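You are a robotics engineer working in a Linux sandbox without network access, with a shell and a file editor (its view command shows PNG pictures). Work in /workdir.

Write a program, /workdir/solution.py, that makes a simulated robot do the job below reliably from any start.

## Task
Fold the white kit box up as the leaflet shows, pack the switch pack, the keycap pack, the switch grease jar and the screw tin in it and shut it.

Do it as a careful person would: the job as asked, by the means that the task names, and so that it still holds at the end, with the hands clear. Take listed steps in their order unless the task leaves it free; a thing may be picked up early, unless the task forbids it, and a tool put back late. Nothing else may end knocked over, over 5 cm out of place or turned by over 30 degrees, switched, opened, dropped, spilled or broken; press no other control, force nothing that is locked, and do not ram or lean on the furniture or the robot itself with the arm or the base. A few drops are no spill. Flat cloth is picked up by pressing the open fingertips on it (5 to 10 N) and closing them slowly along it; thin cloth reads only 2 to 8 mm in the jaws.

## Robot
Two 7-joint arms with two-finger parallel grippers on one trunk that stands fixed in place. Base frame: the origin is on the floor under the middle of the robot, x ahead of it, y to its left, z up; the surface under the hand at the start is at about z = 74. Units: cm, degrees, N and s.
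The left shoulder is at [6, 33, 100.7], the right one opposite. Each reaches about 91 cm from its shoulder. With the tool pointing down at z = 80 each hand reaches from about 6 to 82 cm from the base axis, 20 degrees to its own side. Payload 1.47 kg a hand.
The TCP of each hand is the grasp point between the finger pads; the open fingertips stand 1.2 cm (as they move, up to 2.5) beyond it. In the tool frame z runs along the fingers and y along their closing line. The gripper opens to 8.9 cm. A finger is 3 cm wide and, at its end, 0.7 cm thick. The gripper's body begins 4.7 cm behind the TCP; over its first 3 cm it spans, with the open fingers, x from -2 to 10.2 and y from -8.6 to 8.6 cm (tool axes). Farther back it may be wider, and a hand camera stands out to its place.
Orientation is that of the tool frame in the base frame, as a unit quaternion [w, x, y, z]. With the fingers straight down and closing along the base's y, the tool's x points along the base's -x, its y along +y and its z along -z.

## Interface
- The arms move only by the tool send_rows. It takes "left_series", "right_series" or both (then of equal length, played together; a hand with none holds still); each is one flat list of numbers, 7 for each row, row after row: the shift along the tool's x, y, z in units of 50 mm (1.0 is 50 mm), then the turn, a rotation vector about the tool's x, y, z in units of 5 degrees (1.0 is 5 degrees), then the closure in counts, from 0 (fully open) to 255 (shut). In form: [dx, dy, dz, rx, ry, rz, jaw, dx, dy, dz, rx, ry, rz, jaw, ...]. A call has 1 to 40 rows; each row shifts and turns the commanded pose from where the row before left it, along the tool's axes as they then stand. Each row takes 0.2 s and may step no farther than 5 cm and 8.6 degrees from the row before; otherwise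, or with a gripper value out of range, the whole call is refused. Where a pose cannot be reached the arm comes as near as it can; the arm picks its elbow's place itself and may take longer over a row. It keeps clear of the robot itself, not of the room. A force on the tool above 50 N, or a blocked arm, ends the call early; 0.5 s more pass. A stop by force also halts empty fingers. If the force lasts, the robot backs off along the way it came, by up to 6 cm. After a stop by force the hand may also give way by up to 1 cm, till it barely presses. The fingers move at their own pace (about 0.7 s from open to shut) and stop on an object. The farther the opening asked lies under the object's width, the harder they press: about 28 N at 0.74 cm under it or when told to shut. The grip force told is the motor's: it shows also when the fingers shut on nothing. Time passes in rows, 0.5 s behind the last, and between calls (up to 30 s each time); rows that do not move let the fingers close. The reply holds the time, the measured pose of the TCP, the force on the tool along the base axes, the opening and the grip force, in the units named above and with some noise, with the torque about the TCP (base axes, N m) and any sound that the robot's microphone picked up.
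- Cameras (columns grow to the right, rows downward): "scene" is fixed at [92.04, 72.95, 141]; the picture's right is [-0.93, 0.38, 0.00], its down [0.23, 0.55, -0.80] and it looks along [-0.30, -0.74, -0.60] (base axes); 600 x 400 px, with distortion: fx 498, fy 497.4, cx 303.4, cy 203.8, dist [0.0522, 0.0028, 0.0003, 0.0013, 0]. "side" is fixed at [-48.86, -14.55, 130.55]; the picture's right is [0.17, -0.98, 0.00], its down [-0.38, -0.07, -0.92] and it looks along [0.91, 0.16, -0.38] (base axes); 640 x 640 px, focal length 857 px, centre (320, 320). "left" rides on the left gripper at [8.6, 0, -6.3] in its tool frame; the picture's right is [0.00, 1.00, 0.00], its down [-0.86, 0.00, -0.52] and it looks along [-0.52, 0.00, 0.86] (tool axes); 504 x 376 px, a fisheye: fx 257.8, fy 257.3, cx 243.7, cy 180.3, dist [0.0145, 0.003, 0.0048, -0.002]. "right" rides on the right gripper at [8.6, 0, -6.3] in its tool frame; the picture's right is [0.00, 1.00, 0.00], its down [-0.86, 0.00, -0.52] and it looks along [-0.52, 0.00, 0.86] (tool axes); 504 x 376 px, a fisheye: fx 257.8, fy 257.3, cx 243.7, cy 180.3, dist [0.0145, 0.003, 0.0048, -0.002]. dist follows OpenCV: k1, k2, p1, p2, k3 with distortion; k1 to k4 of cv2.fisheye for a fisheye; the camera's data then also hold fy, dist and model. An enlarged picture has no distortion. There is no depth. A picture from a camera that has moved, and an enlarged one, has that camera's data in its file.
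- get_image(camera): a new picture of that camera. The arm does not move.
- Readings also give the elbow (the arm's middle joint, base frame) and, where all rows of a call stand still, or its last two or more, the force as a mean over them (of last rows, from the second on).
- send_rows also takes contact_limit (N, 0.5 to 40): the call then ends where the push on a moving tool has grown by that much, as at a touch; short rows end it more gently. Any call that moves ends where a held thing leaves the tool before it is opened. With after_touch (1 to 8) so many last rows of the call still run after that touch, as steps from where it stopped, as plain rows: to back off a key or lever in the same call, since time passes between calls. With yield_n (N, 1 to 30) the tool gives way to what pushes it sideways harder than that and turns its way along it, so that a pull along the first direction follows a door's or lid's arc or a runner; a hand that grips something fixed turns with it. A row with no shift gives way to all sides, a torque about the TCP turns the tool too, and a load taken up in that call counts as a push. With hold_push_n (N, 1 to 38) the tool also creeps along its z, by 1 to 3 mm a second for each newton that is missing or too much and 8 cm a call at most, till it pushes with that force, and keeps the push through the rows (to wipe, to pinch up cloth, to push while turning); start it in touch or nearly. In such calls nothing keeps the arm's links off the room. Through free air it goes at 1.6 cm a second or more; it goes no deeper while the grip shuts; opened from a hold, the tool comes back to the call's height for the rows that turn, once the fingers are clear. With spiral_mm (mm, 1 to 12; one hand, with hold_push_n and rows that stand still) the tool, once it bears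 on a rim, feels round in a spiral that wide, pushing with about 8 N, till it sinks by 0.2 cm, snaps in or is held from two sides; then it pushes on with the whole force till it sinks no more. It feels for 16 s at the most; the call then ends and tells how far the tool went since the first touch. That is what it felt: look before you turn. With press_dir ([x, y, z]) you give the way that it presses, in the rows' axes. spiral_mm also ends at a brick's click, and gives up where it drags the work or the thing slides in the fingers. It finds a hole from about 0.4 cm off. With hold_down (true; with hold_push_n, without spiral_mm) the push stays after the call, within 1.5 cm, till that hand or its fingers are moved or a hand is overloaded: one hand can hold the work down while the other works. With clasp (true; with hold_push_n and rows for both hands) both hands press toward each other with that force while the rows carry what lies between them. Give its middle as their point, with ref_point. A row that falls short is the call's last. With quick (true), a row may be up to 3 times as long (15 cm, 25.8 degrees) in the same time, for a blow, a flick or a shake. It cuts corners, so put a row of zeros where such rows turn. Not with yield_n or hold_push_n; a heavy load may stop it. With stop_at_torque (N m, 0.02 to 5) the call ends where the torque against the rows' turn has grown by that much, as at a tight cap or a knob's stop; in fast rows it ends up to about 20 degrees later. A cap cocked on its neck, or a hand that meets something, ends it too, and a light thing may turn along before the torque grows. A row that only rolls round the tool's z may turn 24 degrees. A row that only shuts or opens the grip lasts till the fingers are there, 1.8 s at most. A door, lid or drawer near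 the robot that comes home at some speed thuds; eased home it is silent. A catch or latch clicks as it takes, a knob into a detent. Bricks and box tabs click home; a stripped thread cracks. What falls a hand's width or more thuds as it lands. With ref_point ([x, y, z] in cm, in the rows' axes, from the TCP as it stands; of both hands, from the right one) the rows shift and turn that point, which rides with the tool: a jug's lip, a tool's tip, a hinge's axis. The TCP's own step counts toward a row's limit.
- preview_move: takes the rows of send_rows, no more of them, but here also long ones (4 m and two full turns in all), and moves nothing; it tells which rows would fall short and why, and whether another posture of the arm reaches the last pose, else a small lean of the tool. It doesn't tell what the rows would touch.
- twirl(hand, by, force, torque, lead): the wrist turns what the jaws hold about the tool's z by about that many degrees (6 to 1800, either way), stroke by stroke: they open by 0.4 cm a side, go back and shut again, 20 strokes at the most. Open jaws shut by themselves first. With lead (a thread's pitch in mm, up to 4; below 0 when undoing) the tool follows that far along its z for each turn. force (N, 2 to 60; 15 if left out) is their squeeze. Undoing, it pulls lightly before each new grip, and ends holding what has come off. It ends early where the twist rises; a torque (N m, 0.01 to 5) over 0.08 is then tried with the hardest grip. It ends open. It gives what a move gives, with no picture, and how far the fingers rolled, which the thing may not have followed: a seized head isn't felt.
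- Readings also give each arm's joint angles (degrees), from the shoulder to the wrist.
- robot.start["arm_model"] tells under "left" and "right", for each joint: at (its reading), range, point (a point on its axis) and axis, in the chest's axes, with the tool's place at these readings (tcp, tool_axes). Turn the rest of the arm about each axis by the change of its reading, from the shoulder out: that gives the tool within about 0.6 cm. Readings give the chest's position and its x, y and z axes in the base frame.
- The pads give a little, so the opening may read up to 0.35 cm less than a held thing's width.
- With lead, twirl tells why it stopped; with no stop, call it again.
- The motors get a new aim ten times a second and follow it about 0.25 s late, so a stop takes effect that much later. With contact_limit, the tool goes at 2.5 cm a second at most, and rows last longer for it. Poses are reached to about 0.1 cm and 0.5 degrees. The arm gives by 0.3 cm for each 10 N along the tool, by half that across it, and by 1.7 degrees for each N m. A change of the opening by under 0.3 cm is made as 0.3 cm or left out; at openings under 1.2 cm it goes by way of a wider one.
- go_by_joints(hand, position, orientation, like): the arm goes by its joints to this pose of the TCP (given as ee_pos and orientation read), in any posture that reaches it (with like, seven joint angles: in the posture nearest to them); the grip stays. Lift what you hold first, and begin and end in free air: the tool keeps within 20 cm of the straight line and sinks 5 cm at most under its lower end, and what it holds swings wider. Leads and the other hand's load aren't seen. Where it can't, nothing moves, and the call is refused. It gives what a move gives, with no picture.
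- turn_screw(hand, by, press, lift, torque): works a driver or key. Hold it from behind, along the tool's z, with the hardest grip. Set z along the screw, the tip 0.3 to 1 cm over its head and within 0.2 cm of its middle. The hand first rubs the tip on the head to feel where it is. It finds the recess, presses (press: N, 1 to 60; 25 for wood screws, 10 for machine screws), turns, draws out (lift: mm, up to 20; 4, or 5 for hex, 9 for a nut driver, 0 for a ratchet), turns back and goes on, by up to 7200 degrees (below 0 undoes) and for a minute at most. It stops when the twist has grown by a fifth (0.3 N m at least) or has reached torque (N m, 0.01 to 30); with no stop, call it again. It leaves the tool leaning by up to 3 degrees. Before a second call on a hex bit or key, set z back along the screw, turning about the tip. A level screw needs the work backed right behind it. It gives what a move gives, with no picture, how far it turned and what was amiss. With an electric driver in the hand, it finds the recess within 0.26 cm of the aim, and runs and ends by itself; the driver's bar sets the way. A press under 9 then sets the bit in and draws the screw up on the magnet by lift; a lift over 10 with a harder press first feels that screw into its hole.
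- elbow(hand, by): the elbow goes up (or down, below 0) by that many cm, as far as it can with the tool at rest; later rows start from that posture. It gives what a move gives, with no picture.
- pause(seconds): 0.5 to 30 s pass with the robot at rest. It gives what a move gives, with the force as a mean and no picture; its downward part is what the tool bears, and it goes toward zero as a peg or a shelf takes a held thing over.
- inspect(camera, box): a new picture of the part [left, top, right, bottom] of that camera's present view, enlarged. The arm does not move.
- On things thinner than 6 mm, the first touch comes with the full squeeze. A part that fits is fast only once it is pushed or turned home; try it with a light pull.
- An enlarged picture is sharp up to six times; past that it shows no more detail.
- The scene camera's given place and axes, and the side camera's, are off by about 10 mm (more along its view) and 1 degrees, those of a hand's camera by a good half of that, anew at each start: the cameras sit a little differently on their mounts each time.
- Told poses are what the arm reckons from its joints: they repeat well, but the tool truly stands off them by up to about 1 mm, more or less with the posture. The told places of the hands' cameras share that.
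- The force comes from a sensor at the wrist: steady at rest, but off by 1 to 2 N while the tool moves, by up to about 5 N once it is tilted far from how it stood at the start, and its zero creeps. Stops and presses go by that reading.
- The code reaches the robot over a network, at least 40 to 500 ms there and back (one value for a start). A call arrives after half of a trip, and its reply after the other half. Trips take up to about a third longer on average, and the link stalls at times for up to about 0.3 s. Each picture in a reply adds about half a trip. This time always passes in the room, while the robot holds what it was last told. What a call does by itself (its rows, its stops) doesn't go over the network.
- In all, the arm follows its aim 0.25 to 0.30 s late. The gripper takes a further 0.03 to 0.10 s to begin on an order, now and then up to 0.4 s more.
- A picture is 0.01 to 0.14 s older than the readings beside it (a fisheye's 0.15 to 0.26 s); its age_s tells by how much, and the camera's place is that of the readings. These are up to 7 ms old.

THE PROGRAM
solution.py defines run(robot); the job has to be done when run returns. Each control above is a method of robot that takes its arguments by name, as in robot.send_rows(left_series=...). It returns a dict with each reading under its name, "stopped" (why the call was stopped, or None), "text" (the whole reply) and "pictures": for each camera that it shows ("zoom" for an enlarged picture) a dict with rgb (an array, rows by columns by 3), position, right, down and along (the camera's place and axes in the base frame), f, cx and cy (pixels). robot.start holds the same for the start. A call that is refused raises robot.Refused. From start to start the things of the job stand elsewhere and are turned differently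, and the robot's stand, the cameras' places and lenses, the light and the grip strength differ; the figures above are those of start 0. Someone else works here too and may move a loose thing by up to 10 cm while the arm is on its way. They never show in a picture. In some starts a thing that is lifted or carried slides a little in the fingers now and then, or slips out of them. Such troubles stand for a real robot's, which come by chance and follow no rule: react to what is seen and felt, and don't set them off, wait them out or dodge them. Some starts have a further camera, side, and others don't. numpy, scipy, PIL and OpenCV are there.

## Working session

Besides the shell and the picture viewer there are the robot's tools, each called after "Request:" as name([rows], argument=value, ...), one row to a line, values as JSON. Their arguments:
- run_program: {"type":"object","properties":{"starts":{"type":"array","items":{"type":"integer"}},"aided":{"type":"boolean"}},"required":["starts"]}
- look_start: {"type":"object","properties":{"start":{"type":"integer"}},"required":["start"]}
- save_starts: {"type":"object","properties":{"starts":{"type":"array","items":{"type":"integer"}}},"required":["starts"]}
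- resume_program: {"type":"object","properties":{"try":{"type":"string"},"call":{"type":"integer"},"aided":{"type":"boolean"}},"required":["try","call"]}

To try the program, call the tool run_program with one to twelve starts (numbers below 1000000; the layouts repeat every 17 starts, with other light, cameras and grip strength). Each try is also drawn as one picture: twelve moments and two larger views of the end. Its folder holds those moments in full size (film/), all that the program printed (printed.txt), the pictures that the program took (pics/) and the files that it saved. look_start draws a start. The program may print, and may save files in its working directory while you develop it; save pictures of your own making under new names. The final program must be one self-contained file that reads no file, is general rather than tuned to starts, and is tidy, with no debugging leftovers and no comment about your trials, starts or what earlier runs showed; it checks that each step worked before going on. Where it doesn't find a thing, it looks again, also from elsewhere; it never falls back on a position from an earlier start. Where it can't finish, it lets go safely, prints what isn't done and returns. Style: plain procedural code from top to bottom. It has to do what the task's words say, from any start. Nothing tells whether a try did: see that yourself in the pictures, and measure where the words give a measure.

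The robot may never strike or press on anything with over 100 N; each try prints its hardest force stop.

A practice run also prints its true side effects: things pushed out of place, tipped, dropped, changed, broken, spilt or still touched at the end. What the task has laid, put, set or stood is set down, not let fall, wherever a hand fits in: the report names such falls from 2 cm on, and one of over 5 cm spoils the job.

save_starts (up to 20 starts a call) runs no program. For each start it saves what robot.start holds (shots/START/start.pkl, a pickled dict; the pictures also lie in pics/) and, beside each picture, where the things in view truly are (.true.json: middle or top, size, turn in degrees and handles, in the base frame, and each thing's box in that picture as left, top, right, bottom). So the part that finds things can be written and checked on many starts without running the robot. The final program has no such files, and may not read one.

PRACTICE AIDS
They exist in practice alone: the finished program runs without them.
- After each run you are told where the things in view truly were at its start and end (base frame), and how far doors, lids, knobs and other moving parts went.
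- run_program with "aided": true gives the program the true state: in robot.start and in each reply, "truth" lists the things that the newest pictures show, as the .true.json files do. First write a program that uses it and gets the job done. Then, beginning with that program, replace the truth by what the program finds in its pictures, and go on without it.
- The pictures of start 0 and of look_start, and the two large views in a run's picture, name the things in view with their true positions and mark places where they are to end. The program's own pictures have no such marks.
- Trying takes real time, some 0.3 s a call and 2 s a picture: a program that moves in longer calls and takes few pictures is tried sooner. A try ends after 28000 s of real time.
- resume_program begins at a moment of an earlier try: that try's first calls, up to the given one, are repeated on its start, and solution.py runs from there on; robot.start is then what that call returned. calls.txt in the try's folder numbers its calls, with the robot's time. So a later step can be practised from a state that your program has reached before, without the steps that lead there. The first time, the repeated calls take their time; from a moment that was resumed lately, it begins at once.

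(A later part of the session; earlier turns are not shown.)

Request:
run_program(starts=[712,713,714,715,716,2050,3011,4122])

```text
start 712: the program ran to its end; ended at 962 s after 531 calls; force stops 0; side effects: none; picture: runs/080_start712/film.png
truly, at the start (base frame, cm): white kit box middle [55.5, -7.6, 74.1], turned -157.0 degrees; switch pack middle [74.5, 23.6, 74.9], turned 94.0 degrees; white kit box inside top [55.6, -7.8, 74.3], turned -157.0 degrees; keycap pack middle [82.1, 11.1, 74.8], turned -25.0 degrees; switch grease jar middle [75.4, 7.6, 75.0], turned -103.0 degrees; screw tin middle [91.0, 22.0, 74.8], turned 138.0 degrees; white kit box right front ear middle [40.5, -4.6, 74.1], turned to -0.0 degrees (shut 90.0, open 0.0); white kit box right side middle [43.9, -12.6, 74.1], turned to 0.0 degrees (shut 90.0, open 0.0); white kit box inner wall middle [49.9, 5.2, 74.1], turned to -0.0 degrees (shut 90.0, open 0.0); white kit box right back ear middle [47.3, -20.4, 74.1], turned to 0.0 degrees (shut 90.0, open 0.0); white kit box front wall middle [52.1, 0.3, 74.1], turned to -0.0 degrees (shut 90.0, open 0.0); white kit box wall top middle [51.0, 2.8, 74.1], turned to -0.0 degrees (shut 90.0, open 0.0); white kit box back wall middle [58.9, -15.5, 74.1], turned to -0.0 degrees (shut 90.0, open 0.0); white kit box left front ear middle [63.6, 5.4, 74.1], turned to -0.0 degrees (shut 90.0, open 0.0); white kit box right lid wing middle [51.7, -27.7, 74.1], turned to 0.0 degrees (shut 90.0, open 0.0); white kit box lid middle [62.1, -22.9, 74.1], turned to -0.0 degrees (shut 90.0, open 0.0)
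truly, at the end (base frame, cm): white kit box middle [45.6, -9.4, 74.1], turned -129.0 degrees; switch pack middle [49.0, -5.5, 75.2], turned 141.0 degrees; white kit box inside top [45.7, -9.5, 74.3], turned -129.0 degrees; keycap pack middle [46.6, -9.6, 75.1], turned 140.0 degrees; switch grease jar middle [40.8, -12.1, 75.3], turned -103.0 degrees; screw tin middle [99.2, 21.7, 74.8], turned 135.0 degrees; white kit box right lid wing middle [50.4, -26.2, 81.3], turned to 84.8 degrees (shut 90.0, open 0.0); white kit box lid flap middle [60.5, -21.6, 84.5], turned to 76.1 degrees (shut 90.0, open 0.0); white kit box left lid wing middle [62.8, -11.1, 81.3], turned to 92.2 degrees (shut 90.0, open 0.0); white kit box lid middle [57.2, -19.0, 79.6], turned to -0.7 degrees (shut 90.0, open 0.0); white kit box right back ear middle [45.3, -18.9, 76.6], turned to 90.5 degrees (shut 90.0, open 0.0); white kit box left side middle [52.0, -1.5, 76.6], turned to 88.7 degrees (shut 90.0, open 0.0); white kit box left back ear middle [54.9, -7.4, 76.6], turned to 87.8 degrees (shut 90.0, open 0.0); white kit box right side middle [39.1, -17.3, 76.6], turned to 88.7 degrees (shut 90.0, open 0.0); white kit box back wall middle [51.9, -14.6, 75.4], turned to 32.1 degrees (shut 90.0, open 0.0); kit box leaflet middle [98.1, 0.9, 87.3], turned -135.0 degrees
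truly, parts that move: white kit box right front ear turns from 90 (shut) to 0 (open) degrees: -0 at the start, -8 to 130.3 on the way, 89.6 at the end; white kit box right side turns from 90 (shut) to 0 (open) degrees: 0 at the start, 0 to 138.4 on the way, 88.7 at the end; white kit box inner wall turns from 90 (shut) to 0 (open) degrees: -0 at the start, -0.5 to 109.7 on the way, 98.5 at the end; white kit box right back ear turns from 90 (shut) to 0 (open) degrees: 0 at the start, -8 to 172 on the way, 90.5 at the end; white kit box front wall turns from 90 (shut) to 0 (open) degrees: -0 at the start, -0 to 90.5 on the way, 89.5 at the end; white kit box wall top turns from 90 (shut) to 0 (open) degrees: -0 at the start, -0.4 to 98.3 on the way, 80.5 at the end; white kit box back wall turns from 90 (shut) to 0 (open) degrees: -0 at the start, -0.2 to 46.5 on the way, 32.1 at the end; white kit box left front ear turns from 90 (shut) to 0 (open) degrees: -0 at the start, -9.8 to 130.1 on the way, 89.6 at the end
Stopped: the screw tin is out of reach. Not done: pack the four things; shut the lid.

start 713: the program ran to its end; ended at 1077 s after 528 calls; force stops 0; side effects: none; picture: runs/080_start713/film.png
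truly, at the start (base frame, cm): white kit box middle [49.4, 0.0, 74.1], turned -133.0 degrees; switch pack middle [65.7, 14.8, 74.9], turned -147.0 degrees; white kit box inside top [49.5, -0.1, 74.3], turned -133.0 degrees; keycap pack middle [68.5, 25.3, 74.8], turned -75.0 degrees; switch grease jar middle [74.6, 28.8, 75.0], turned 33.0 degrees; screw tin middle [58.6, 21.8, 74.8], turned -170.0 degrees; white kit box right side middle [40.9, -9.3, 74.1], turned to 0.0 degrees (shut 90.0, open 0.0); white kit box right front ear middle [34.5, -3.4, 74.1], turned to 0.0 degrees (shut 90.0, open 0.0); white kit box right back ear middle [47.2, -15.0, 74.1], turned to 0.0 degrees (shut 90.0, open 0.0); white kit box front wall middle [43.1, 5.8, 74.1], turned to -0.0 degrees (shut 90.0, open 0.0); white kit box wall top middle [41.0, 7.6, 74.1], turned to -0.0 degrees (shut 90.0, open 0.0); white kit box inner wall middle [39.1, 9.4, 74.1], turned to -0.0 degrees (shut 90.0, open 0.0); white kit box left front ear middle [51.4, 15.1, 74.1], turned to -0.0 degrees (shut 90.0, open 0.0); white kit box back wall middle [55.7, -5.8, 74.1], turned to -0.0 degrees (shut 90.0, open 0.0); white kit box right lid wing middle [54.1, -19.9, 74.1], turned to 0.0 degrees (shut 90.0, open 0.0); white kit box lid middle [61.6, -11.3, 74.1], turned to 0.0 degrees (shut 90.0, open 0.0)
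truly, at the end (base frame, cm): white kit box middle [38.8, -3.6, 74.1], turned -123.0 degrees; switch pack middle [41.9, 0.8, 75.2], turned 147.0 degrees; white kit box inside top [38.9, -3.7, 74.3], turned -123.0 degrees; keycap pack middle [40.0, -3.6, 75.1], turned -33.0 degrees; switch grease jar middle [34.6, -6.9, 75.3], turned 22.0 degrees; screw tin middle [37.8, -9.2, 75.1], turned 177.0 degrees; white kit box lid middle [39.4, -4.0, 79.0], turned to 92.3 degrees (shut 90.0, open 0.0); white kit box wall top middle [33.9, -0.3, 79.0], turned to 80.9 degrees (shut 90.0, open 0.0); white kit box lid flap middle [34.6, -0.8, 77.1], turned to 87.3 degrees (shut 90.0, open 0.0); white kit box inner wall middle [34.2, -0.6, 76.7], turned to 98.1 degrees (shut 90.0, open 0.0); white kit box front wall middle [33.6, -0.2, 76.6], turned to 89.5 degrees (shut 90.0, open 0.0); white kit box back wall middle [44.0, -7.0, 76.6], turned to 87.3 degrees (shut 90.0, open 0.0); white kit box right lid wing middle [33.8, -12.0, 77.2], turned to 87.7 degrees (shut 90.0, open 0.0); white kit box left lid wing middle [44.5, 4.3, 77.2], turned to 91.1 degrees (shut 90.0, open 0.0); white kit box right front ear middle [29.9, -6.4, 76.6], turned to 89.6 degrees (shut 90.0, open 0.0); white kit box right back ear middle [39.6, -13.0, 76.6], turned to 89.4 degrees (shut 90.0, open 0.0)
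truly, parts that move: white kit box right side turns from 90 (shut) to 0 (open) degrees: 0 at the start, 0 to 138.8 on the way, 89.5 at the end; white kit box right front ear turns from 90 (shut) to 0 (open) degrees: 0 at the start, -8.8 to 130.6 on the way, 89.6 at the end; white kit box right back ear turns from 90 (shut) to 0 (open) degrees: 0 at the start, -8.8 to 171.5 on the way, 89.4 at the end; white kit box front wall turns from 90 (shut) to 0 (open) degrees: -0 at the start, -0 to 92 on the way, 89.5 at the end; white kit box wall top turns from 90 (shut) to 0 (open) degrees: -0 at the start, -0.2 to 97.9 on the way, 80.9 at the end; white kit box inner wall turns from 90 (shut) to 0 (open) degrees: -0 at the start, -0.6 to 108.8 on the way, 98.1 at the end; white kit box left front ear turns from 90 (shut) to 0 (open) degrees: -0 at the start, -9 to 128.4 on the way, 89.6 at the end; white kit box back wall turns from 90 (shut) to 0 (open) degrees: -0 at the start, -0.4 to 87.3 on the way, 87.3 at the end
The box is folded, packed and shut.

start 714: the program ran to its end; ended at 1109 s after 567 calls; force stops 0; side effects: none; picture: runs/080_start714/film.png
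truly, at the start (base frame, cm): white kit box middle [52.8, -9.9, 74.1], turned -123.0 degrees; switch pack middle [75.5, 6.0, 74.9], turned 62.0 degrees; white kit box inside top [53.0, -10.0, 74.3], turned -123.0 degrees; keycap pack middle [67.8, 19.0, 74.8], turned 1.0 degrees; switch grease jar middle [58.3, 11.6, 75.0], turned -107.0 degrees; screw tin middle [72.2, 11.8, 74.8], turned -147.0 degrees; white kit box right back ear middle [53.2, -25.1, 74.1], turned to 0.0 degrees (shut 90.0, open 0.0); white kit box right side middle [46.0, -20.5, 74.1], turned to 0.0 degrees (shut 90.0, open 0.0); white kit box right lid wing middle [60.9, -28.7, 74.1], turned to 0.0 degrees (shut 90.0, open 0.0); white kit box back wall middle [60.0, -14.6, 74.1], turned to -0.0 degrees (shut 90.0, open 0.0); white kit box lid middle [66.8, -18.9, 74.1], turned to -0.0 degrees (shut 90.0, open 0.0); white kit box right front ear middle [38.7, -15.8, 74.1], turned to -0.0 degrees (shut 90.0, open 0.0); white kit box lid flap middle [73.2, -23.0, 74.1], turned to 0.0 degrees (shut 90.0, open 0.0); white kit box left front ear middle [52.2, 5.3, 74.1], turned to -0.0 degrees (shut 90.0, open 0.0); white kit box front wall middle [45.6, -5.3, 74.1], turned to -0.0 degrees (shut 90.0, open 0.0); white kit box wall top middle [43.3, -3.8, 74.1], turned to -0.0 degrees (shut 90.0, open 0.0)
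truly, at the end (base frame, cm): white kit box middle [42.0, -6.4, 74.1], turned -127.0 degrees; switch pack middle [45.4, -2.3, 75.2], turned 143.0 degrees; white kit box inside top [42.2, -6.5, 74.3], turned -127.0 degrees; keycap pack middle [43.1, -6.6, 75.1], turned 143.0 degrees; switch grease jar middle [37.5, -9.4, 75.3], turned -115.0 degrees; screw tin middle [40.8, -12.1, 75.1], turned -154.0 degrees; white kit box lid middle [42.7, -6.8, 79.5], turned to 87.5 degrees (shut 90.0, open 0.0); white kit box wall top middle [37.4, -2.8, 79.0], turned to 81.7 degrees (shut 90.0, open 0.0); white kit box lid flap middle [38.0, -3.4, 78.1], turned to 90.8 degrees (shut 90.0, open 0.0); white kit box inner wall middle [37.7, -3.1, 76.7], turned to 97.3 degrees (shut 90.0, open 0.0); white kit box front wall middle [37.1, -2.6, 76.6], turned to 89.5 degrees (shut 90.0, open 0.0); white kit box back wall middle [47.1, -10.2, 76.6], turned to 86.9 degrees (shut 90.0, open 0.0); white kit box right lid wing middle [36.4, -14.4, 77.8], turned to 87.7 degrees (shut 90.0, open 0.0); white kit box left lid wing middle [48.1, 1.2, 77.8], turned to 90.6 degrees (shut 90.0, open 0.0); white kit box right front ear middle [33.0, -8.6, 76.6], turned to 89.6 degrees (shut 90.0, open 0.0); white kit box right back ear middle [42.2, -15.9, 76.6], turned to 89.4 degrees (shut 90.0, open 0.0)
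truly, parts that move: white kit box right back ear turns from 90 (shut) to 0 (open) degrees: 0 at the start, -7.4 to 172 on the way, 89.4 at the end; white kit box right side turns from 90 (shut) to 0 (open) degrees: 0 at the start, 0 to 138.1 on the way, 89.5 at the end; white kit box right lid wing turns from 90 (shut) to 0 (open) degrees: 0 at the start, 0 to 142.4 on the way, 87.7 at the end; white kit box back wall turns from 90 (shut) to 0 (open) degrees: -0 at the start, -0.4 to 86.9 on the way, 86.9 at the end; white kit box lid turns from 90 (shut) to 0 (open) degrees: -0 at the start, -1.6 to 92.9 on the way, 87.5 at the end; white kit box right front ear turns from 90 (shut) to 0 (open) degrees: -0 at the start, -7.4 to 129.7 on the way, 89.6 at the end; white kit box lid flap turns from 90 (shut) to 0 (open) degrees: 0 at the start, 0 to 128.8 on the way, 90.8 at the end; white kit box left front ear turns from 90 (shut) to 0 (open) degrees: -0 at the start, -9.6 to 128 on the way, 89.6 at the end
What the left hand held slipped out of its fingers.
Stopped: the lid did not stay shut. Not done: shut the lid.

start 715: the program ran to its end; ended at 1071 s after 574 calls; force stops 0; side effects: none; picture: runs/080_start715/film.png
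truly, at the start (base frame, cm): white kit box middle [57.2, -13.8, 74.1], turned -135.0 degrees; switch pack middle [80.0, 8.3, 74.9], turned -21.0 degrees; white kit box inside top [57.3, -13.9, 74.3], turned -135.0 degrees; keycap pack middle [66.4, 7.5, 74.8], turned 141.0 degrees; switch grease jar middle [86.8, 14.8, 75.0], turned -174.0 degrees; screw tin middle [75.9, -1.9, 74.8], turned -38.0 degrees; white kit box right front ear middle [42.1, -16.5, 74.1], turned to -0.0 degrees (shut 90.0, open 0.0); white kit box right side middle [48.3, -22.7, 74.1], turned to 0.0 degrees (shut 90.0, open 0.0); white kit box right back ear middle [54.3, -28.7, 74.1], turned to 0.0 degrees (shut 90.0, open 0.0); white kit box front wall middle [51.1, -7.7, 74.1], turned to -0.0 degrees (shut 90.0, open 0.0); white kit box wall top middle [49.2, -5.8, 74.1], turned to -0.0 degrees (shut 90.0, open 0.0); white kit box inner wall middle [47.3, -3.9, 74.1], turned to -0.0 degrees (shut 90.0, open 0.0); white kit box back wall middle [63.2, -19.9, 74.1], turned to -0.0 degrees (shut 90.0, open 0.0); white kit box right lid wing middle [61.0, -33.9, 74.1], turned to 0.0 degrees (shut 90.0, open 0.0); white kit box left front ear middle [59.9, 1.3, 74.1], turned to -0.0 degrees (shut 90.0, open 0.0); white kit box lid middle [68.9, -25.6, 74.1], turned to -0.0 degrees (shut 90.0, open 0.0)
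truly, at the end (base frame, cm): white kit box middle [48.4, -14.1, 74.1], turned -130.0 degrees; switch pack middle [52.0, -10.3, 75.2], turned -40.0 degrees; white kit box inside top [48.5, -14.2, 74.3], turned -130.0 degrees; keycap pack middle [49.4, -14.3, 75.1], turned 140.0 degrees; switch grease jar middle [43.7, -16.8, 75.3], turned -178.0 degrees; screw tin middle [46.8, -19.8, 75.1], turned -26.0 degrees; white kit box lid middle [49.0, -14.5, 79.0], turned to 91.8 degrees (shut 90.0, open 0.0); white kit box wall top middle [43.9, -10.3, 79.0], turned to 81.2 degrees (shut 90.0, open 0.0); white kit box lid flap middle [44.5, -10.9, 77.2], turned to 87.7 degrees (shut 90.0, open 0.0); white kit box inner wall middle [44.2, -10.6, 76.7], turned to 97.9 degrees (shut 90.0, open 0.0); white kit box front wall middle [43.6, -10.1, 76.6], turned to 89.5 degrees (shut 90.0, open 0.0); white kit box back wall middle [53.2, -18.1, 76.6], turned to 87.3 degrees (shut 90.0, open 0.0); white kit box right lid wing middle [42.5, -21.9, 77.3], turned to 87.7 degrees (shut 90.0, open 0.0); white kit box left lid wing middle [54.9, -6.9, 77.3], turned to 90.4 degrees (shut 90.0, open 0.0); white kit box right front ear middle [39.3, -15.9, 76.6], turned to 89.6 degrees (shut 90.0, open 0.0); white kit box right back ear middle [48.1, -23.5, 76.6], turned to 89.4 degrees (shut 90.0, open 0.0)
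truly, parts that move: white kit box right front ear turns from 90 (shut) to 0 (open) degrees: -0 at the start, -7.5 to 128.5 on the way, 89.6 at the end; white kit box right side turns from 90 (shut) to 0 (open) degrees: 0 at the start, 0 to 138.2 on the way, 89.5 at the end; white kit box right back ear turns from 90 (shut) to 0 (open) degrees: 0 at the start, -7.5 to 169.7 on the way, 89.4 at the end; white kit box front wall turns from 90 (shut) to 0 (open) degrees: -0 at the start, -0.1 to 90 on the way, 89.5 at the end; white kit box wall top turns from 90 (shut) to 0 (open) degrees: -0 at the start, -0.6 to 97.8 on the way, 81.2 at the end; white kit box inner wall turns from 90 (shut) to 0 (open) degrees: -0 at the start, -0.3 to 109.1 on the way, 97.9 at the end; white kit box back wall turns from 90 (shut) to 0 (open) degrees: -0 at the start, -0.5 to 87.3 on the way, 87.3 at the end; white kit box right lid wing turns from 90 (shut) to 0 (open) degrees: 0 at the start, 0 to 144.7 on the way, 87.7 at the end
The box is folded, packed and shut.

start 716: the program ran to its end; ended at 1046 s after 574 calls; force stops 0; side effects: none; picture: runs/080_start716/film.png
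truly, at the start (base frame, cm): white kit box middle [57.3, -11.8, 74.1], turned -138.0 degrees; switch pack middle [71.5, 8.6, 74.9], turned -114.0 degrees; white kit box inside top [57.4, -11.9, 74.3], turned -138.0 degrees; keycap pack middle [82.2, 7.6, 74.8], turned -113.0 degrees; switch grease jar middle [74.4, 0.8, 75.0], turned 104.0 degrees; screw tin middle [76.6, 17.5, 74.8], turned -41.0 degrees; white kit box right front ear middle [42.1, -13.7, 74.1], turned to -0.0 degrees (shut 90.0, open 0.0); white kit box right side middle [48.0, -20.2, 74.1], turned to 0.0 degrees (shut 90.0, open 0.0); white kit box right back ear middle [53.7, -26.5, 74.1], turned to 0.0 degrees (shut 90.0, open 0.0); white kit box front wall middle [51.6, -5.4, 74.1], turned to -0.0 degrees (shut 90.0, open 0.0); white kit box wall top middle [49.7, -3.4, 74.1], turned to -0.0 degrees (shut 90.0, open 0.0); white kit box inner wall middle [47.9, -1.4, 74.1], turned to -0.0 degrees (shut 90.0, open 0.0); white kit box back wall middle [63.1, -18.2, 74.1], turned to -0.0 degrees (shut 90.0, open 0.0); white kit box right lid wing middle [60.1, -32.0, 74.1], turned to 0.0 degrees (shut 90.0, open 0.0); white kit box left front ear middle [60.8, 3.1, 74.1], turned to -0.0 degrees (shut 90.0, open 0.0); white kit box lid middle [68.4, -24.2, 74.1], turned to -0.0 degrees (shut 90.0, open 0.0)
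truly, at the end (base frame, cm): white kit box middle [45.5, -9.6, 74.1], turned -129.0 degrees; switch pack middle [49.2, -5.6, 75.2], turned -39.0 degrees; white kit box inside top [45.6, -9.7, 74.3], turned -129.0 degrees; keycap pack middle [46.8, -9.8, 75.1], turned -39.0 degrees; switch grease jar middle [40.9, -12.3, 75.3], turned 121.0 degrees; screw tin middle [44.1, -15.2, 75.1], turned -40.0 degrees; white kit box lid middle [46.1, -10.1, 79.1], turned to 91.4 degrees (shut 90.0, open 0.0); white kit box wall top middle [41.0, -5.9, 79.0], turned to 81.4 degrees (shut 90.0, open 0.0); white kit box lid flap middle [41.6, -6.4, 77.2], turned to 88.0 degrees (shut 90.0, open 0.0); white kit box inner wall middle [41.3, -6.2, 76.7], turned to 97.6 degrees (shut 90.0, open 0.0); white kit box back wall middle [50.4, -13.6, 76.6], turned to 87.2 degrees (shut 90.0, open 0.0); white kit box front wall middle [40.7, -5.7, 76.6], turned to 89.4 degrees (shut 90.0, open 0.0); white kit box right lid wing middle [39.7, -17.4, 77.3], turned to 87.7 degrees (shut 90.0, open 0.0); white kit box left lid wing middle [52.0, -2.3, 77.3], turned to 89.0 degrees (shut 90.0, open 0.0); white kit box right front ear middle [36.4, -11.5, 76.6], turned to 89.6 degrees (shut 90.0, open 0.0); white kit box right back ear middle [45.3, -19.1, 76.6], turned to 89.4 degrees (shut 90.0, open 0.0)
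truly, parts that move: white kit box right front ear turns from 90 (shut) to 0 (open) degrees: -0 at the start, -7.2 to 129.5 on the way, 89.6 at the end; white kit box right side turns from 90 (shut) to 0 (open) degrees: 0 at the start, 0 to 138 on the way, 89.5 at the end; white kit box right back ear turns from 90 (shut) to 0 (open) degrees: 0 at the start, -7.2 to 171.4 on the way, 89.4 at the end; white kit box front wall turns from 90 (shut) to 0 (open) degrees: -0 at the start, -0 to 90.4 on the way, 89.4 at the end; white kit box wall top turns from 90 (shut) to 0 (open) degrees: -0 at the start, -0.6 to 98.5 on the way, 81.4 at the end; white kit box inner wall turns from 90 (shut) to 0 (open) degrees: -0 at the start, -0.2 to 109 on the way, 97.6 at the end; white kit box back wall turns from 90 (shut) to 0 (open) degrees: -0 at the start, -0.4 to 87.2 on the way, 87.2 at the end; white kit box right lid wing turns from 90 (shut) to 0 (open) degrees: 0 at the start, 0 to 143 on the way, 87.7 at the end
The box is folded, packed and shut.

start 2050: the program ran to its end; ended at 1030 s after 567 calls; force stops 0; side effects: none; picture: runs/080_start2050/film.png
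truly, at the start (base frame, cm): white kit box middle [51.4, -8.5, 74.1], turned -124.0 degrees; switch pack middle [84.7, 17.5, 74.9], turned 153.0 degrees; white kit box inside top [51.6, -8.6, 74.3], turned -124.0 degrees; keycap pack middle [70.6, 19.6, 74.8], turned -62.0 degrees; switch grease jar middle [69.2, 8.7, 75.0], turned -55.0 degrees; screw tin middle [73.4, 1.8, 74.8], turned 36.0 degrees; white kit box right back ear middle [51.6, -23.7, 74.1], turned to 0.0 degrees (shut 90.0, open 0.0); white kit box right side middle [44.5, -19.0, 74.1], turned to 0.0 degrees (shut 90.0, open 0.0); white kit box back wall middle [58.6, -13.3, 74.1], turned to -0.0 degrees (shut 90.0, open 0.0); white kit box right lid wing middle [59.2, -27.4, 74.1], turned to 0.0 degrees (shut 90.0, open 0.0); white kit box right front ear middle [37.2, -14.1, 74.1], turned to -0.0 degrees (shut 90.0, open 0.0); white kit box lid middle [65.3, -17.7, 74.1], turned to -0.0 degrees (shut 90.0, open 0.0); white kit box front wall middle [44.3, -3.8, 74.1], turned to -0.0 degrees (shut 90.0, open 0.0); white kit box wall top middle [42.0, -2.3, 74.1], turned to -0.0 degrees (shut 90.0, open 0.0); white kit box left front ear middle [51.1, 6.8, 74.1], turned to -0.0 degrees (shut 90.0, open 0.0); white kit box inner wall middle [39.7, -0.8, 74.1], turned to -0.0 degrees (shut 90.0, open 0.0)
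truly, at the end (base frame, cm): white kit box middle [44.7, -10.4, 74.1], turned -130.0 degrees; switch pack middle [48.2, -6.5, 75.2], turned 140.0 degrees; white kit box inside top [44.8, -10.5, 74.3], turned -130.0 degrees; keycap pack middle [45.9, -10.5, 75.1], turned -40.0 degrees; switch grease jar middle [40.1, -13.2, 75.3], turned -65.0 degrees; screw tin middle [43.3, -16.1, 75.1], turned 39.0 degrees; white kit box lid middle [45.2, -10.9, 79.1], turned to 91.3 degrees (shut 90.0, open 0.0); white kit box wall top middle [40.2, -6.6, 79.0], turned to 81.0 degrees (shut 90.0, open 0.0); white kit box lid flap middle [40.8, -7.2, 77.3], turned to 88.1 degrees (shut 90.0, open 0.0); white kit box inner wall middle [40.5, -6.9, 76.7], turned to 98.0 degrees (shut 90.0, open 0.0); white kit box back wall middle [49.5, -14.4, 76.6], turned to 87.2 degrees (shut 90.0, open 0.0); white kit box front wall middle [39.9, -6.4, 76.6], turned to 89.5 degrees (shut 90.0, open 0.0); white kit box left lid wing middle [51.2, -3.2, 77.3], turned to 89.8 degrees (shut 90.0, open 0.0); white kit box right lid wing middle [38.7, -18.1, 77.3], turned to 87.7 degrees (shut 90.0, open 0.0); white kit box right front ear middle [35.5, -12.2, 76.6], turned to 89.6 degrees (shut 90.0, open 0.0); white kit box left front ear middle [44.8, -1.1, 76.6], turned to 89.6 degrees (shut 90.0, open 0.0)
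truly, parts that move: white kit box right back ear turns from 90 (shut) to 0 (open) degrees: 0 at the start, -8.4 to 170.3 on the way, 89.4 at the end; white kit box right side turns from 90 (shut) to 0 (open) degrees: 0 at the start, 0 to 138.6 on the way, 89.5 at the end; white kit box back wall turns from 90 (shut) to 0 (open) degrees: -0 at the start, -0.4 to 87.2 on the way, 87.2 at the end; white kit box right lid wing turns from 90 (shut) to 0 (open) degrees: 0 at the start, 0 to 143.7 on the way, 87.7 at the end; white kit box right front ear turns from 90 (shut) to 0 (open) degrees: -0 at the start, -8.4 to 130.9 on the way, 89.6 at the end; white kit box lid turns from 90 (shut) to 0 (open) degrees: -0 at the start, -0.1 to 92.9 on the way, 91.3 at the end; white kit box front wall turns from 90 (shut) to 0 (open) degrees: -0 at the start, -0.1 to 92.6 on the way, 89.5 at the end; white kit box wall top turns from 90 (shut) to 0 (open) degrees: -0 at the start, -0.3 to 98.2 on the way, 81 at the end
The box is folded, packed and shut.

start 3011: the program ran to its end; ended at 1184 s after 599 calls; force stops 0; side effects: none; picture: runs/080_start3011/film.png
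truly, at the start (base frame, cm): white kit box middle [57.3, -11.8, 74.1], turned -138.0 degrees; switch pack middle [71.5, 8.6, 74.9], turned -114.0 degrees; white kit box inside top [57.4, -11.9, 74.3], turned -138.0 degrees; keycap pack middle [82.2, 7.6, 74.8], turned -113.0 degrees; switch grease jar middle [74.4, 0.8, 75.0], turned 104.0 degrees; screw tin middle [76.6, 17.5, 74.8], turned -41.0 degrees; white kit box right front ear middle [42.1, -13.7, 74.1], turned to -0.0 degrees (shut 90.0, open 0.0); white kit box right side middle [48.0, -20.2, 74.1], turned to 0.0 degrees (shut 90.0, open 0.0); white kit box right back ear middle [53.7, -26.5, 74.1], turned to 0.0 degrees (shut 90.0, open 0.0); white kit box front wall middle [51.6, -5.4, 74.1], turned to -0.0 degrees (shut 90.0, open 0.0); white kit box wall top middle [49.7, -3.4, 74.1], turned to -0.0 degrees (shut 90.0, open 0.0); white kit box inner wall middle [47.9, -1.4, 74.1], turned to -0.0 degrees (shut 90.0, open 0.0); white kit box back wall middle [63.1, -18.2, 74.1], turned to -0.0 degrees (shut 90.0, open 0.0); white kit box right lid wing middle [60.1, -32.0, 74.1], turned to 0.0 degrees (shut 90.0, open 0.0); white kit box left front ear middle [60.8, 3.1, 74.1], turned to -0.0 degrees (shut 90.0, open 0.0); white kit box lid middle [68.4, -24.2, 74.1], turned to -0.0 degrees (shut 90.0, open 0.0)
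truly, at the end (base frame, cm): white kit box middle [45.7, -9.6, 74.1], turned -130.0 degrees; switch pack middle [49.2, -5.6, 75.2], turned -40.0 degrees; white kit box inside top [45.8, -9.7, 74.3], turned -130.0 degrees; keycap pack middle [46.9, -9.8, 75.1], turned -40.0 degrees; switch grease jar middle [41.1, -12.3, 75.3], turned 113.0 degrees; screw tin middle [44.2, -15.2, 75.1], turned -40.0 degrees; white kit box lid middle [46.2, -10.0, 79.1], turned to 91.6 degrees (shut 90.0, open 0.0); white kit box wall top middle [41.2, -5.8, 79.0], turned to 82.4 degrees (shut 90.0, open 0.0); white kit box lid flap middle [41.8, -6.4, 77.2], turned to 87.9 degrees (shut 90.0, open 0.0); white kit box inner wall middle [41.5, -6.1, 76.7], turned to 96.7 degrees (shut 90.0, open 0.0); white kit box back wall middle [50.5, -13.6, 76.6], turned to 87.3 degrees (shut 90.0, open 0.0); white kit box front wall middle [40.9, -5.6, 76.6], turned to 89.4 degrees (shut 90.0, open 0.0); white kit box right lid wing middle [39.8, -17.4, 77.3], turned to 87.7 degrees (shut 90.0, open 0.0); white kit box left lid wing middle [52.2, -2.4, 77.3], turned to 90.3 degrees (shut 90.0, open 0.0); white kit box right front ear middle [36.6, -11.4, 76.6], turned to 89.6 degrees (shut 90.0, open 0.0); white kit box left front ear middle [45.8, -0.3, 76.6], turned to 89.6 degrees (shut 90.0, open 0.0)
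truly, parts that move: white kit box right front ear turns from 90 (shut) to 0 (open) degrees: -0 at the start, -8.8 to 129 on the way, 89.6 at the end; white kit box right side turns from 90 (shut) to 0 (open) degrees: 0 at the start, 0 to 138.8 on the way, 89.5 at the end; white kit box right back ear turns from 90 (shut) to 0 (open) degrees: 0 at the start, -8.8 to 171.9 on the way, 91.1 at the end; white kit box front wall turns from 90 (shut) to 0 (open) degrees: -0 at the start, -0 to 89.9 on the way, 89.4 at the end; white kit box wall top turns from 90 (shut) to 0 (open) degrees: -0 at the start, -0.5 to 97.9 on the way, 82.4 at the end; white kit box inner wall turns from 90 (shut) to 0 (open) degrees: -0 at the start, -0.4 to 109.3 on the way, 96.7 at the end; white kit box back wall turns from 90 (shut) to 0 (open) degrees: -0 at the start, -0.1 to 87.3 on the way, 87.3 at the end; white kit box right lid wing turns from 90 (shut) to 0 (open) degrees: 0 at the start, 0 to 145.5 on the way, 87.7 at the end
The left side does not stand as it should yet.
The box is folded, packed and shut.

start 4122: the program ran to its end; ended at 1050 s after 582 calls; force stops 0; side effects: none; picture: runs/080_start4122/film.png
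truly, at the start (base frame, cm): white kit box middle [50.3, -27.3, 74.1], turned -149.0 degrees; switch pack middle [65.8, -13.8, 74.9], turned 46.0 degrees; white kit box inside top [50.3, -27.5, 74.3], turned -149.0 degrees; keycap pack middle [80.5, -1.3, 74.8], turned -22.0 degrees; switch grease jar middle [61.8, -1.2, 75.0], turned 152.0 degrees; screw tin middle [68.3, -5.1, 74.8], turned 82.0 degrees; white kit box front wall middle [45.8, -20.0, 74.1], turned to -0.0 degrees (shut 90.0, open 0.0); white kit box right side middle [39.5, -33.8, 74.1], turned to 0.0 degrees (shut 90.0, open 0.0); white kit box back wall middle [54.7, -34.7, 74.1], turned to -0.0 degrees (shut 90.0, open 0.0); white kit box wall top middle [44.4, -17.6, 74.1], turned to -0.0 degrees (shut 90.0, open 0.0); white kit box right front ear middle [35.0, -26.3, 74.1], turned to -0.0 degrees (shut 90.0, open 0.0); white kit box inner wall middle [43.0, -15.3, 74.1], turned to -0.0 degrees (shut 90.0, open 0.0); white kit box right back ear middle [43.9, -41.1, 74.1], turned to 0.0 degrees (shut 90.0, open 0.0); white kit box left side middle [61.0, -20.8, 74.1], turned to 0.0 degrees (shut 90.0, open 0.0); white kit box left front ear middle [56.5, -13.4, 74.1], turned to -0.0 degrees (shut 90.0, open 0.0); white kit box lid middle [58.9, -41.6, 74.1], turned to -0.0 degrees (shut 90.0, open 0.0)
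truly, at the end (base frame, cm): white kit box middle [40.8, -19.3, 74.1], turned -140.0 degrees; switch pack middle [45.0, -15.9, 75.2], turned 131.0 degrees; white kit box inside top [40.9, -19.4, 74.3], turned -140.0 degrees; keycap pack middle [66.7, 8.3, 74.8], turned 2.0 degrees; switch grease jar middle [36.0, -21.4, 75.3], turned 142.0 degrees; screw tin middle [38.4, -24.6, 75.1], turned 70.0 degrees; white kit box lid middle [41.3, -19.9, 79.0], turned to 91.9 degrees (shut 90.0, open 0.0); white kit box wall top middle [37.0, -14.9, 79.0], turned to 81.4 degrees (shut 90.0, open 0.0); white kit box lid flap middle [37.6, -15.5, 77.1], turned to 87.6 degrees (shut 90.0, open 0.0); white kit box inner wall middle [37.3, -15.1, 76.7], turned to 97.7 degrees (shut 90.0, open 0.0); white kit box front wall middle [36.8, -14.6, 76.6], turned to 89.5 degrees (shut 90.0, open 0.0); white kit box back wall middle [44.9, -24.1, 76.6], turned to 87.3 degrees (shut 90.0, open 0.0); white kit box left lid wing middle [48.5, -13.3, 77.3], turned to 89.5 degrees (shut 90.0, open 0.0); white kit box right lid wing middle [33.7, -26.0, 77.3], turned to 87.7 degrees (shut 90.0, open 0.0); white kit box left front ear middle [42.6, -10.2, 76.6], turned to 89.6 degrees (shut 90.0, open 0.0); white kit box right front ear middle [31.5, -19.6, 76.6], turned to 89.6 degrees (shut 90.0, open 0.0)
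truly, parts that move: white kit box front wall turns from 90 (shut) to 0 (open) degrees: -0 at the start, -0.1 to 93.6 on the way, 89.5 at the end; white kit box right side turns from 90 (shut) to 0 (open) degrees: 0 at the start, 0 to 138.9 on the way, 89.5 at the end; white kit box back wall turns from 90 (shut) to 0 (open) degrees: -0 at the start, -0.4 to 87.3 on the way, 87.3 at the end; white kit box wall top turns from 90 (shut) to 0 (open) degrees: -0 at the start, -0.6 to 98.1 on the way, 81.4 at the end; white kit box right front ear turns from 90 (shut) to 0 (open) degrees: -0 at the start, -9.2 to 130.2 on the way, 89.6 at the end; white kit box inner wall turns from 90 (shut) to 0 (open) degrees: -0 at the start, -0.5 to 108.8 on the way, 97.7 at the end; white kit box right back ear turns from 90 (shut) to 0 (open) degrees: 0 at the start, -9.1 to 169.4 on the way, 89 at the end; white kit box left side turns from 90 (shut) to 0 (open) degrees: 0 at the start, 0 to 137.2 on the way, 89.5 at the end
The front wall does not stand as it should yet.
What the left hand held slipped out of its fingers.
The box is folded, packed and shut.
```

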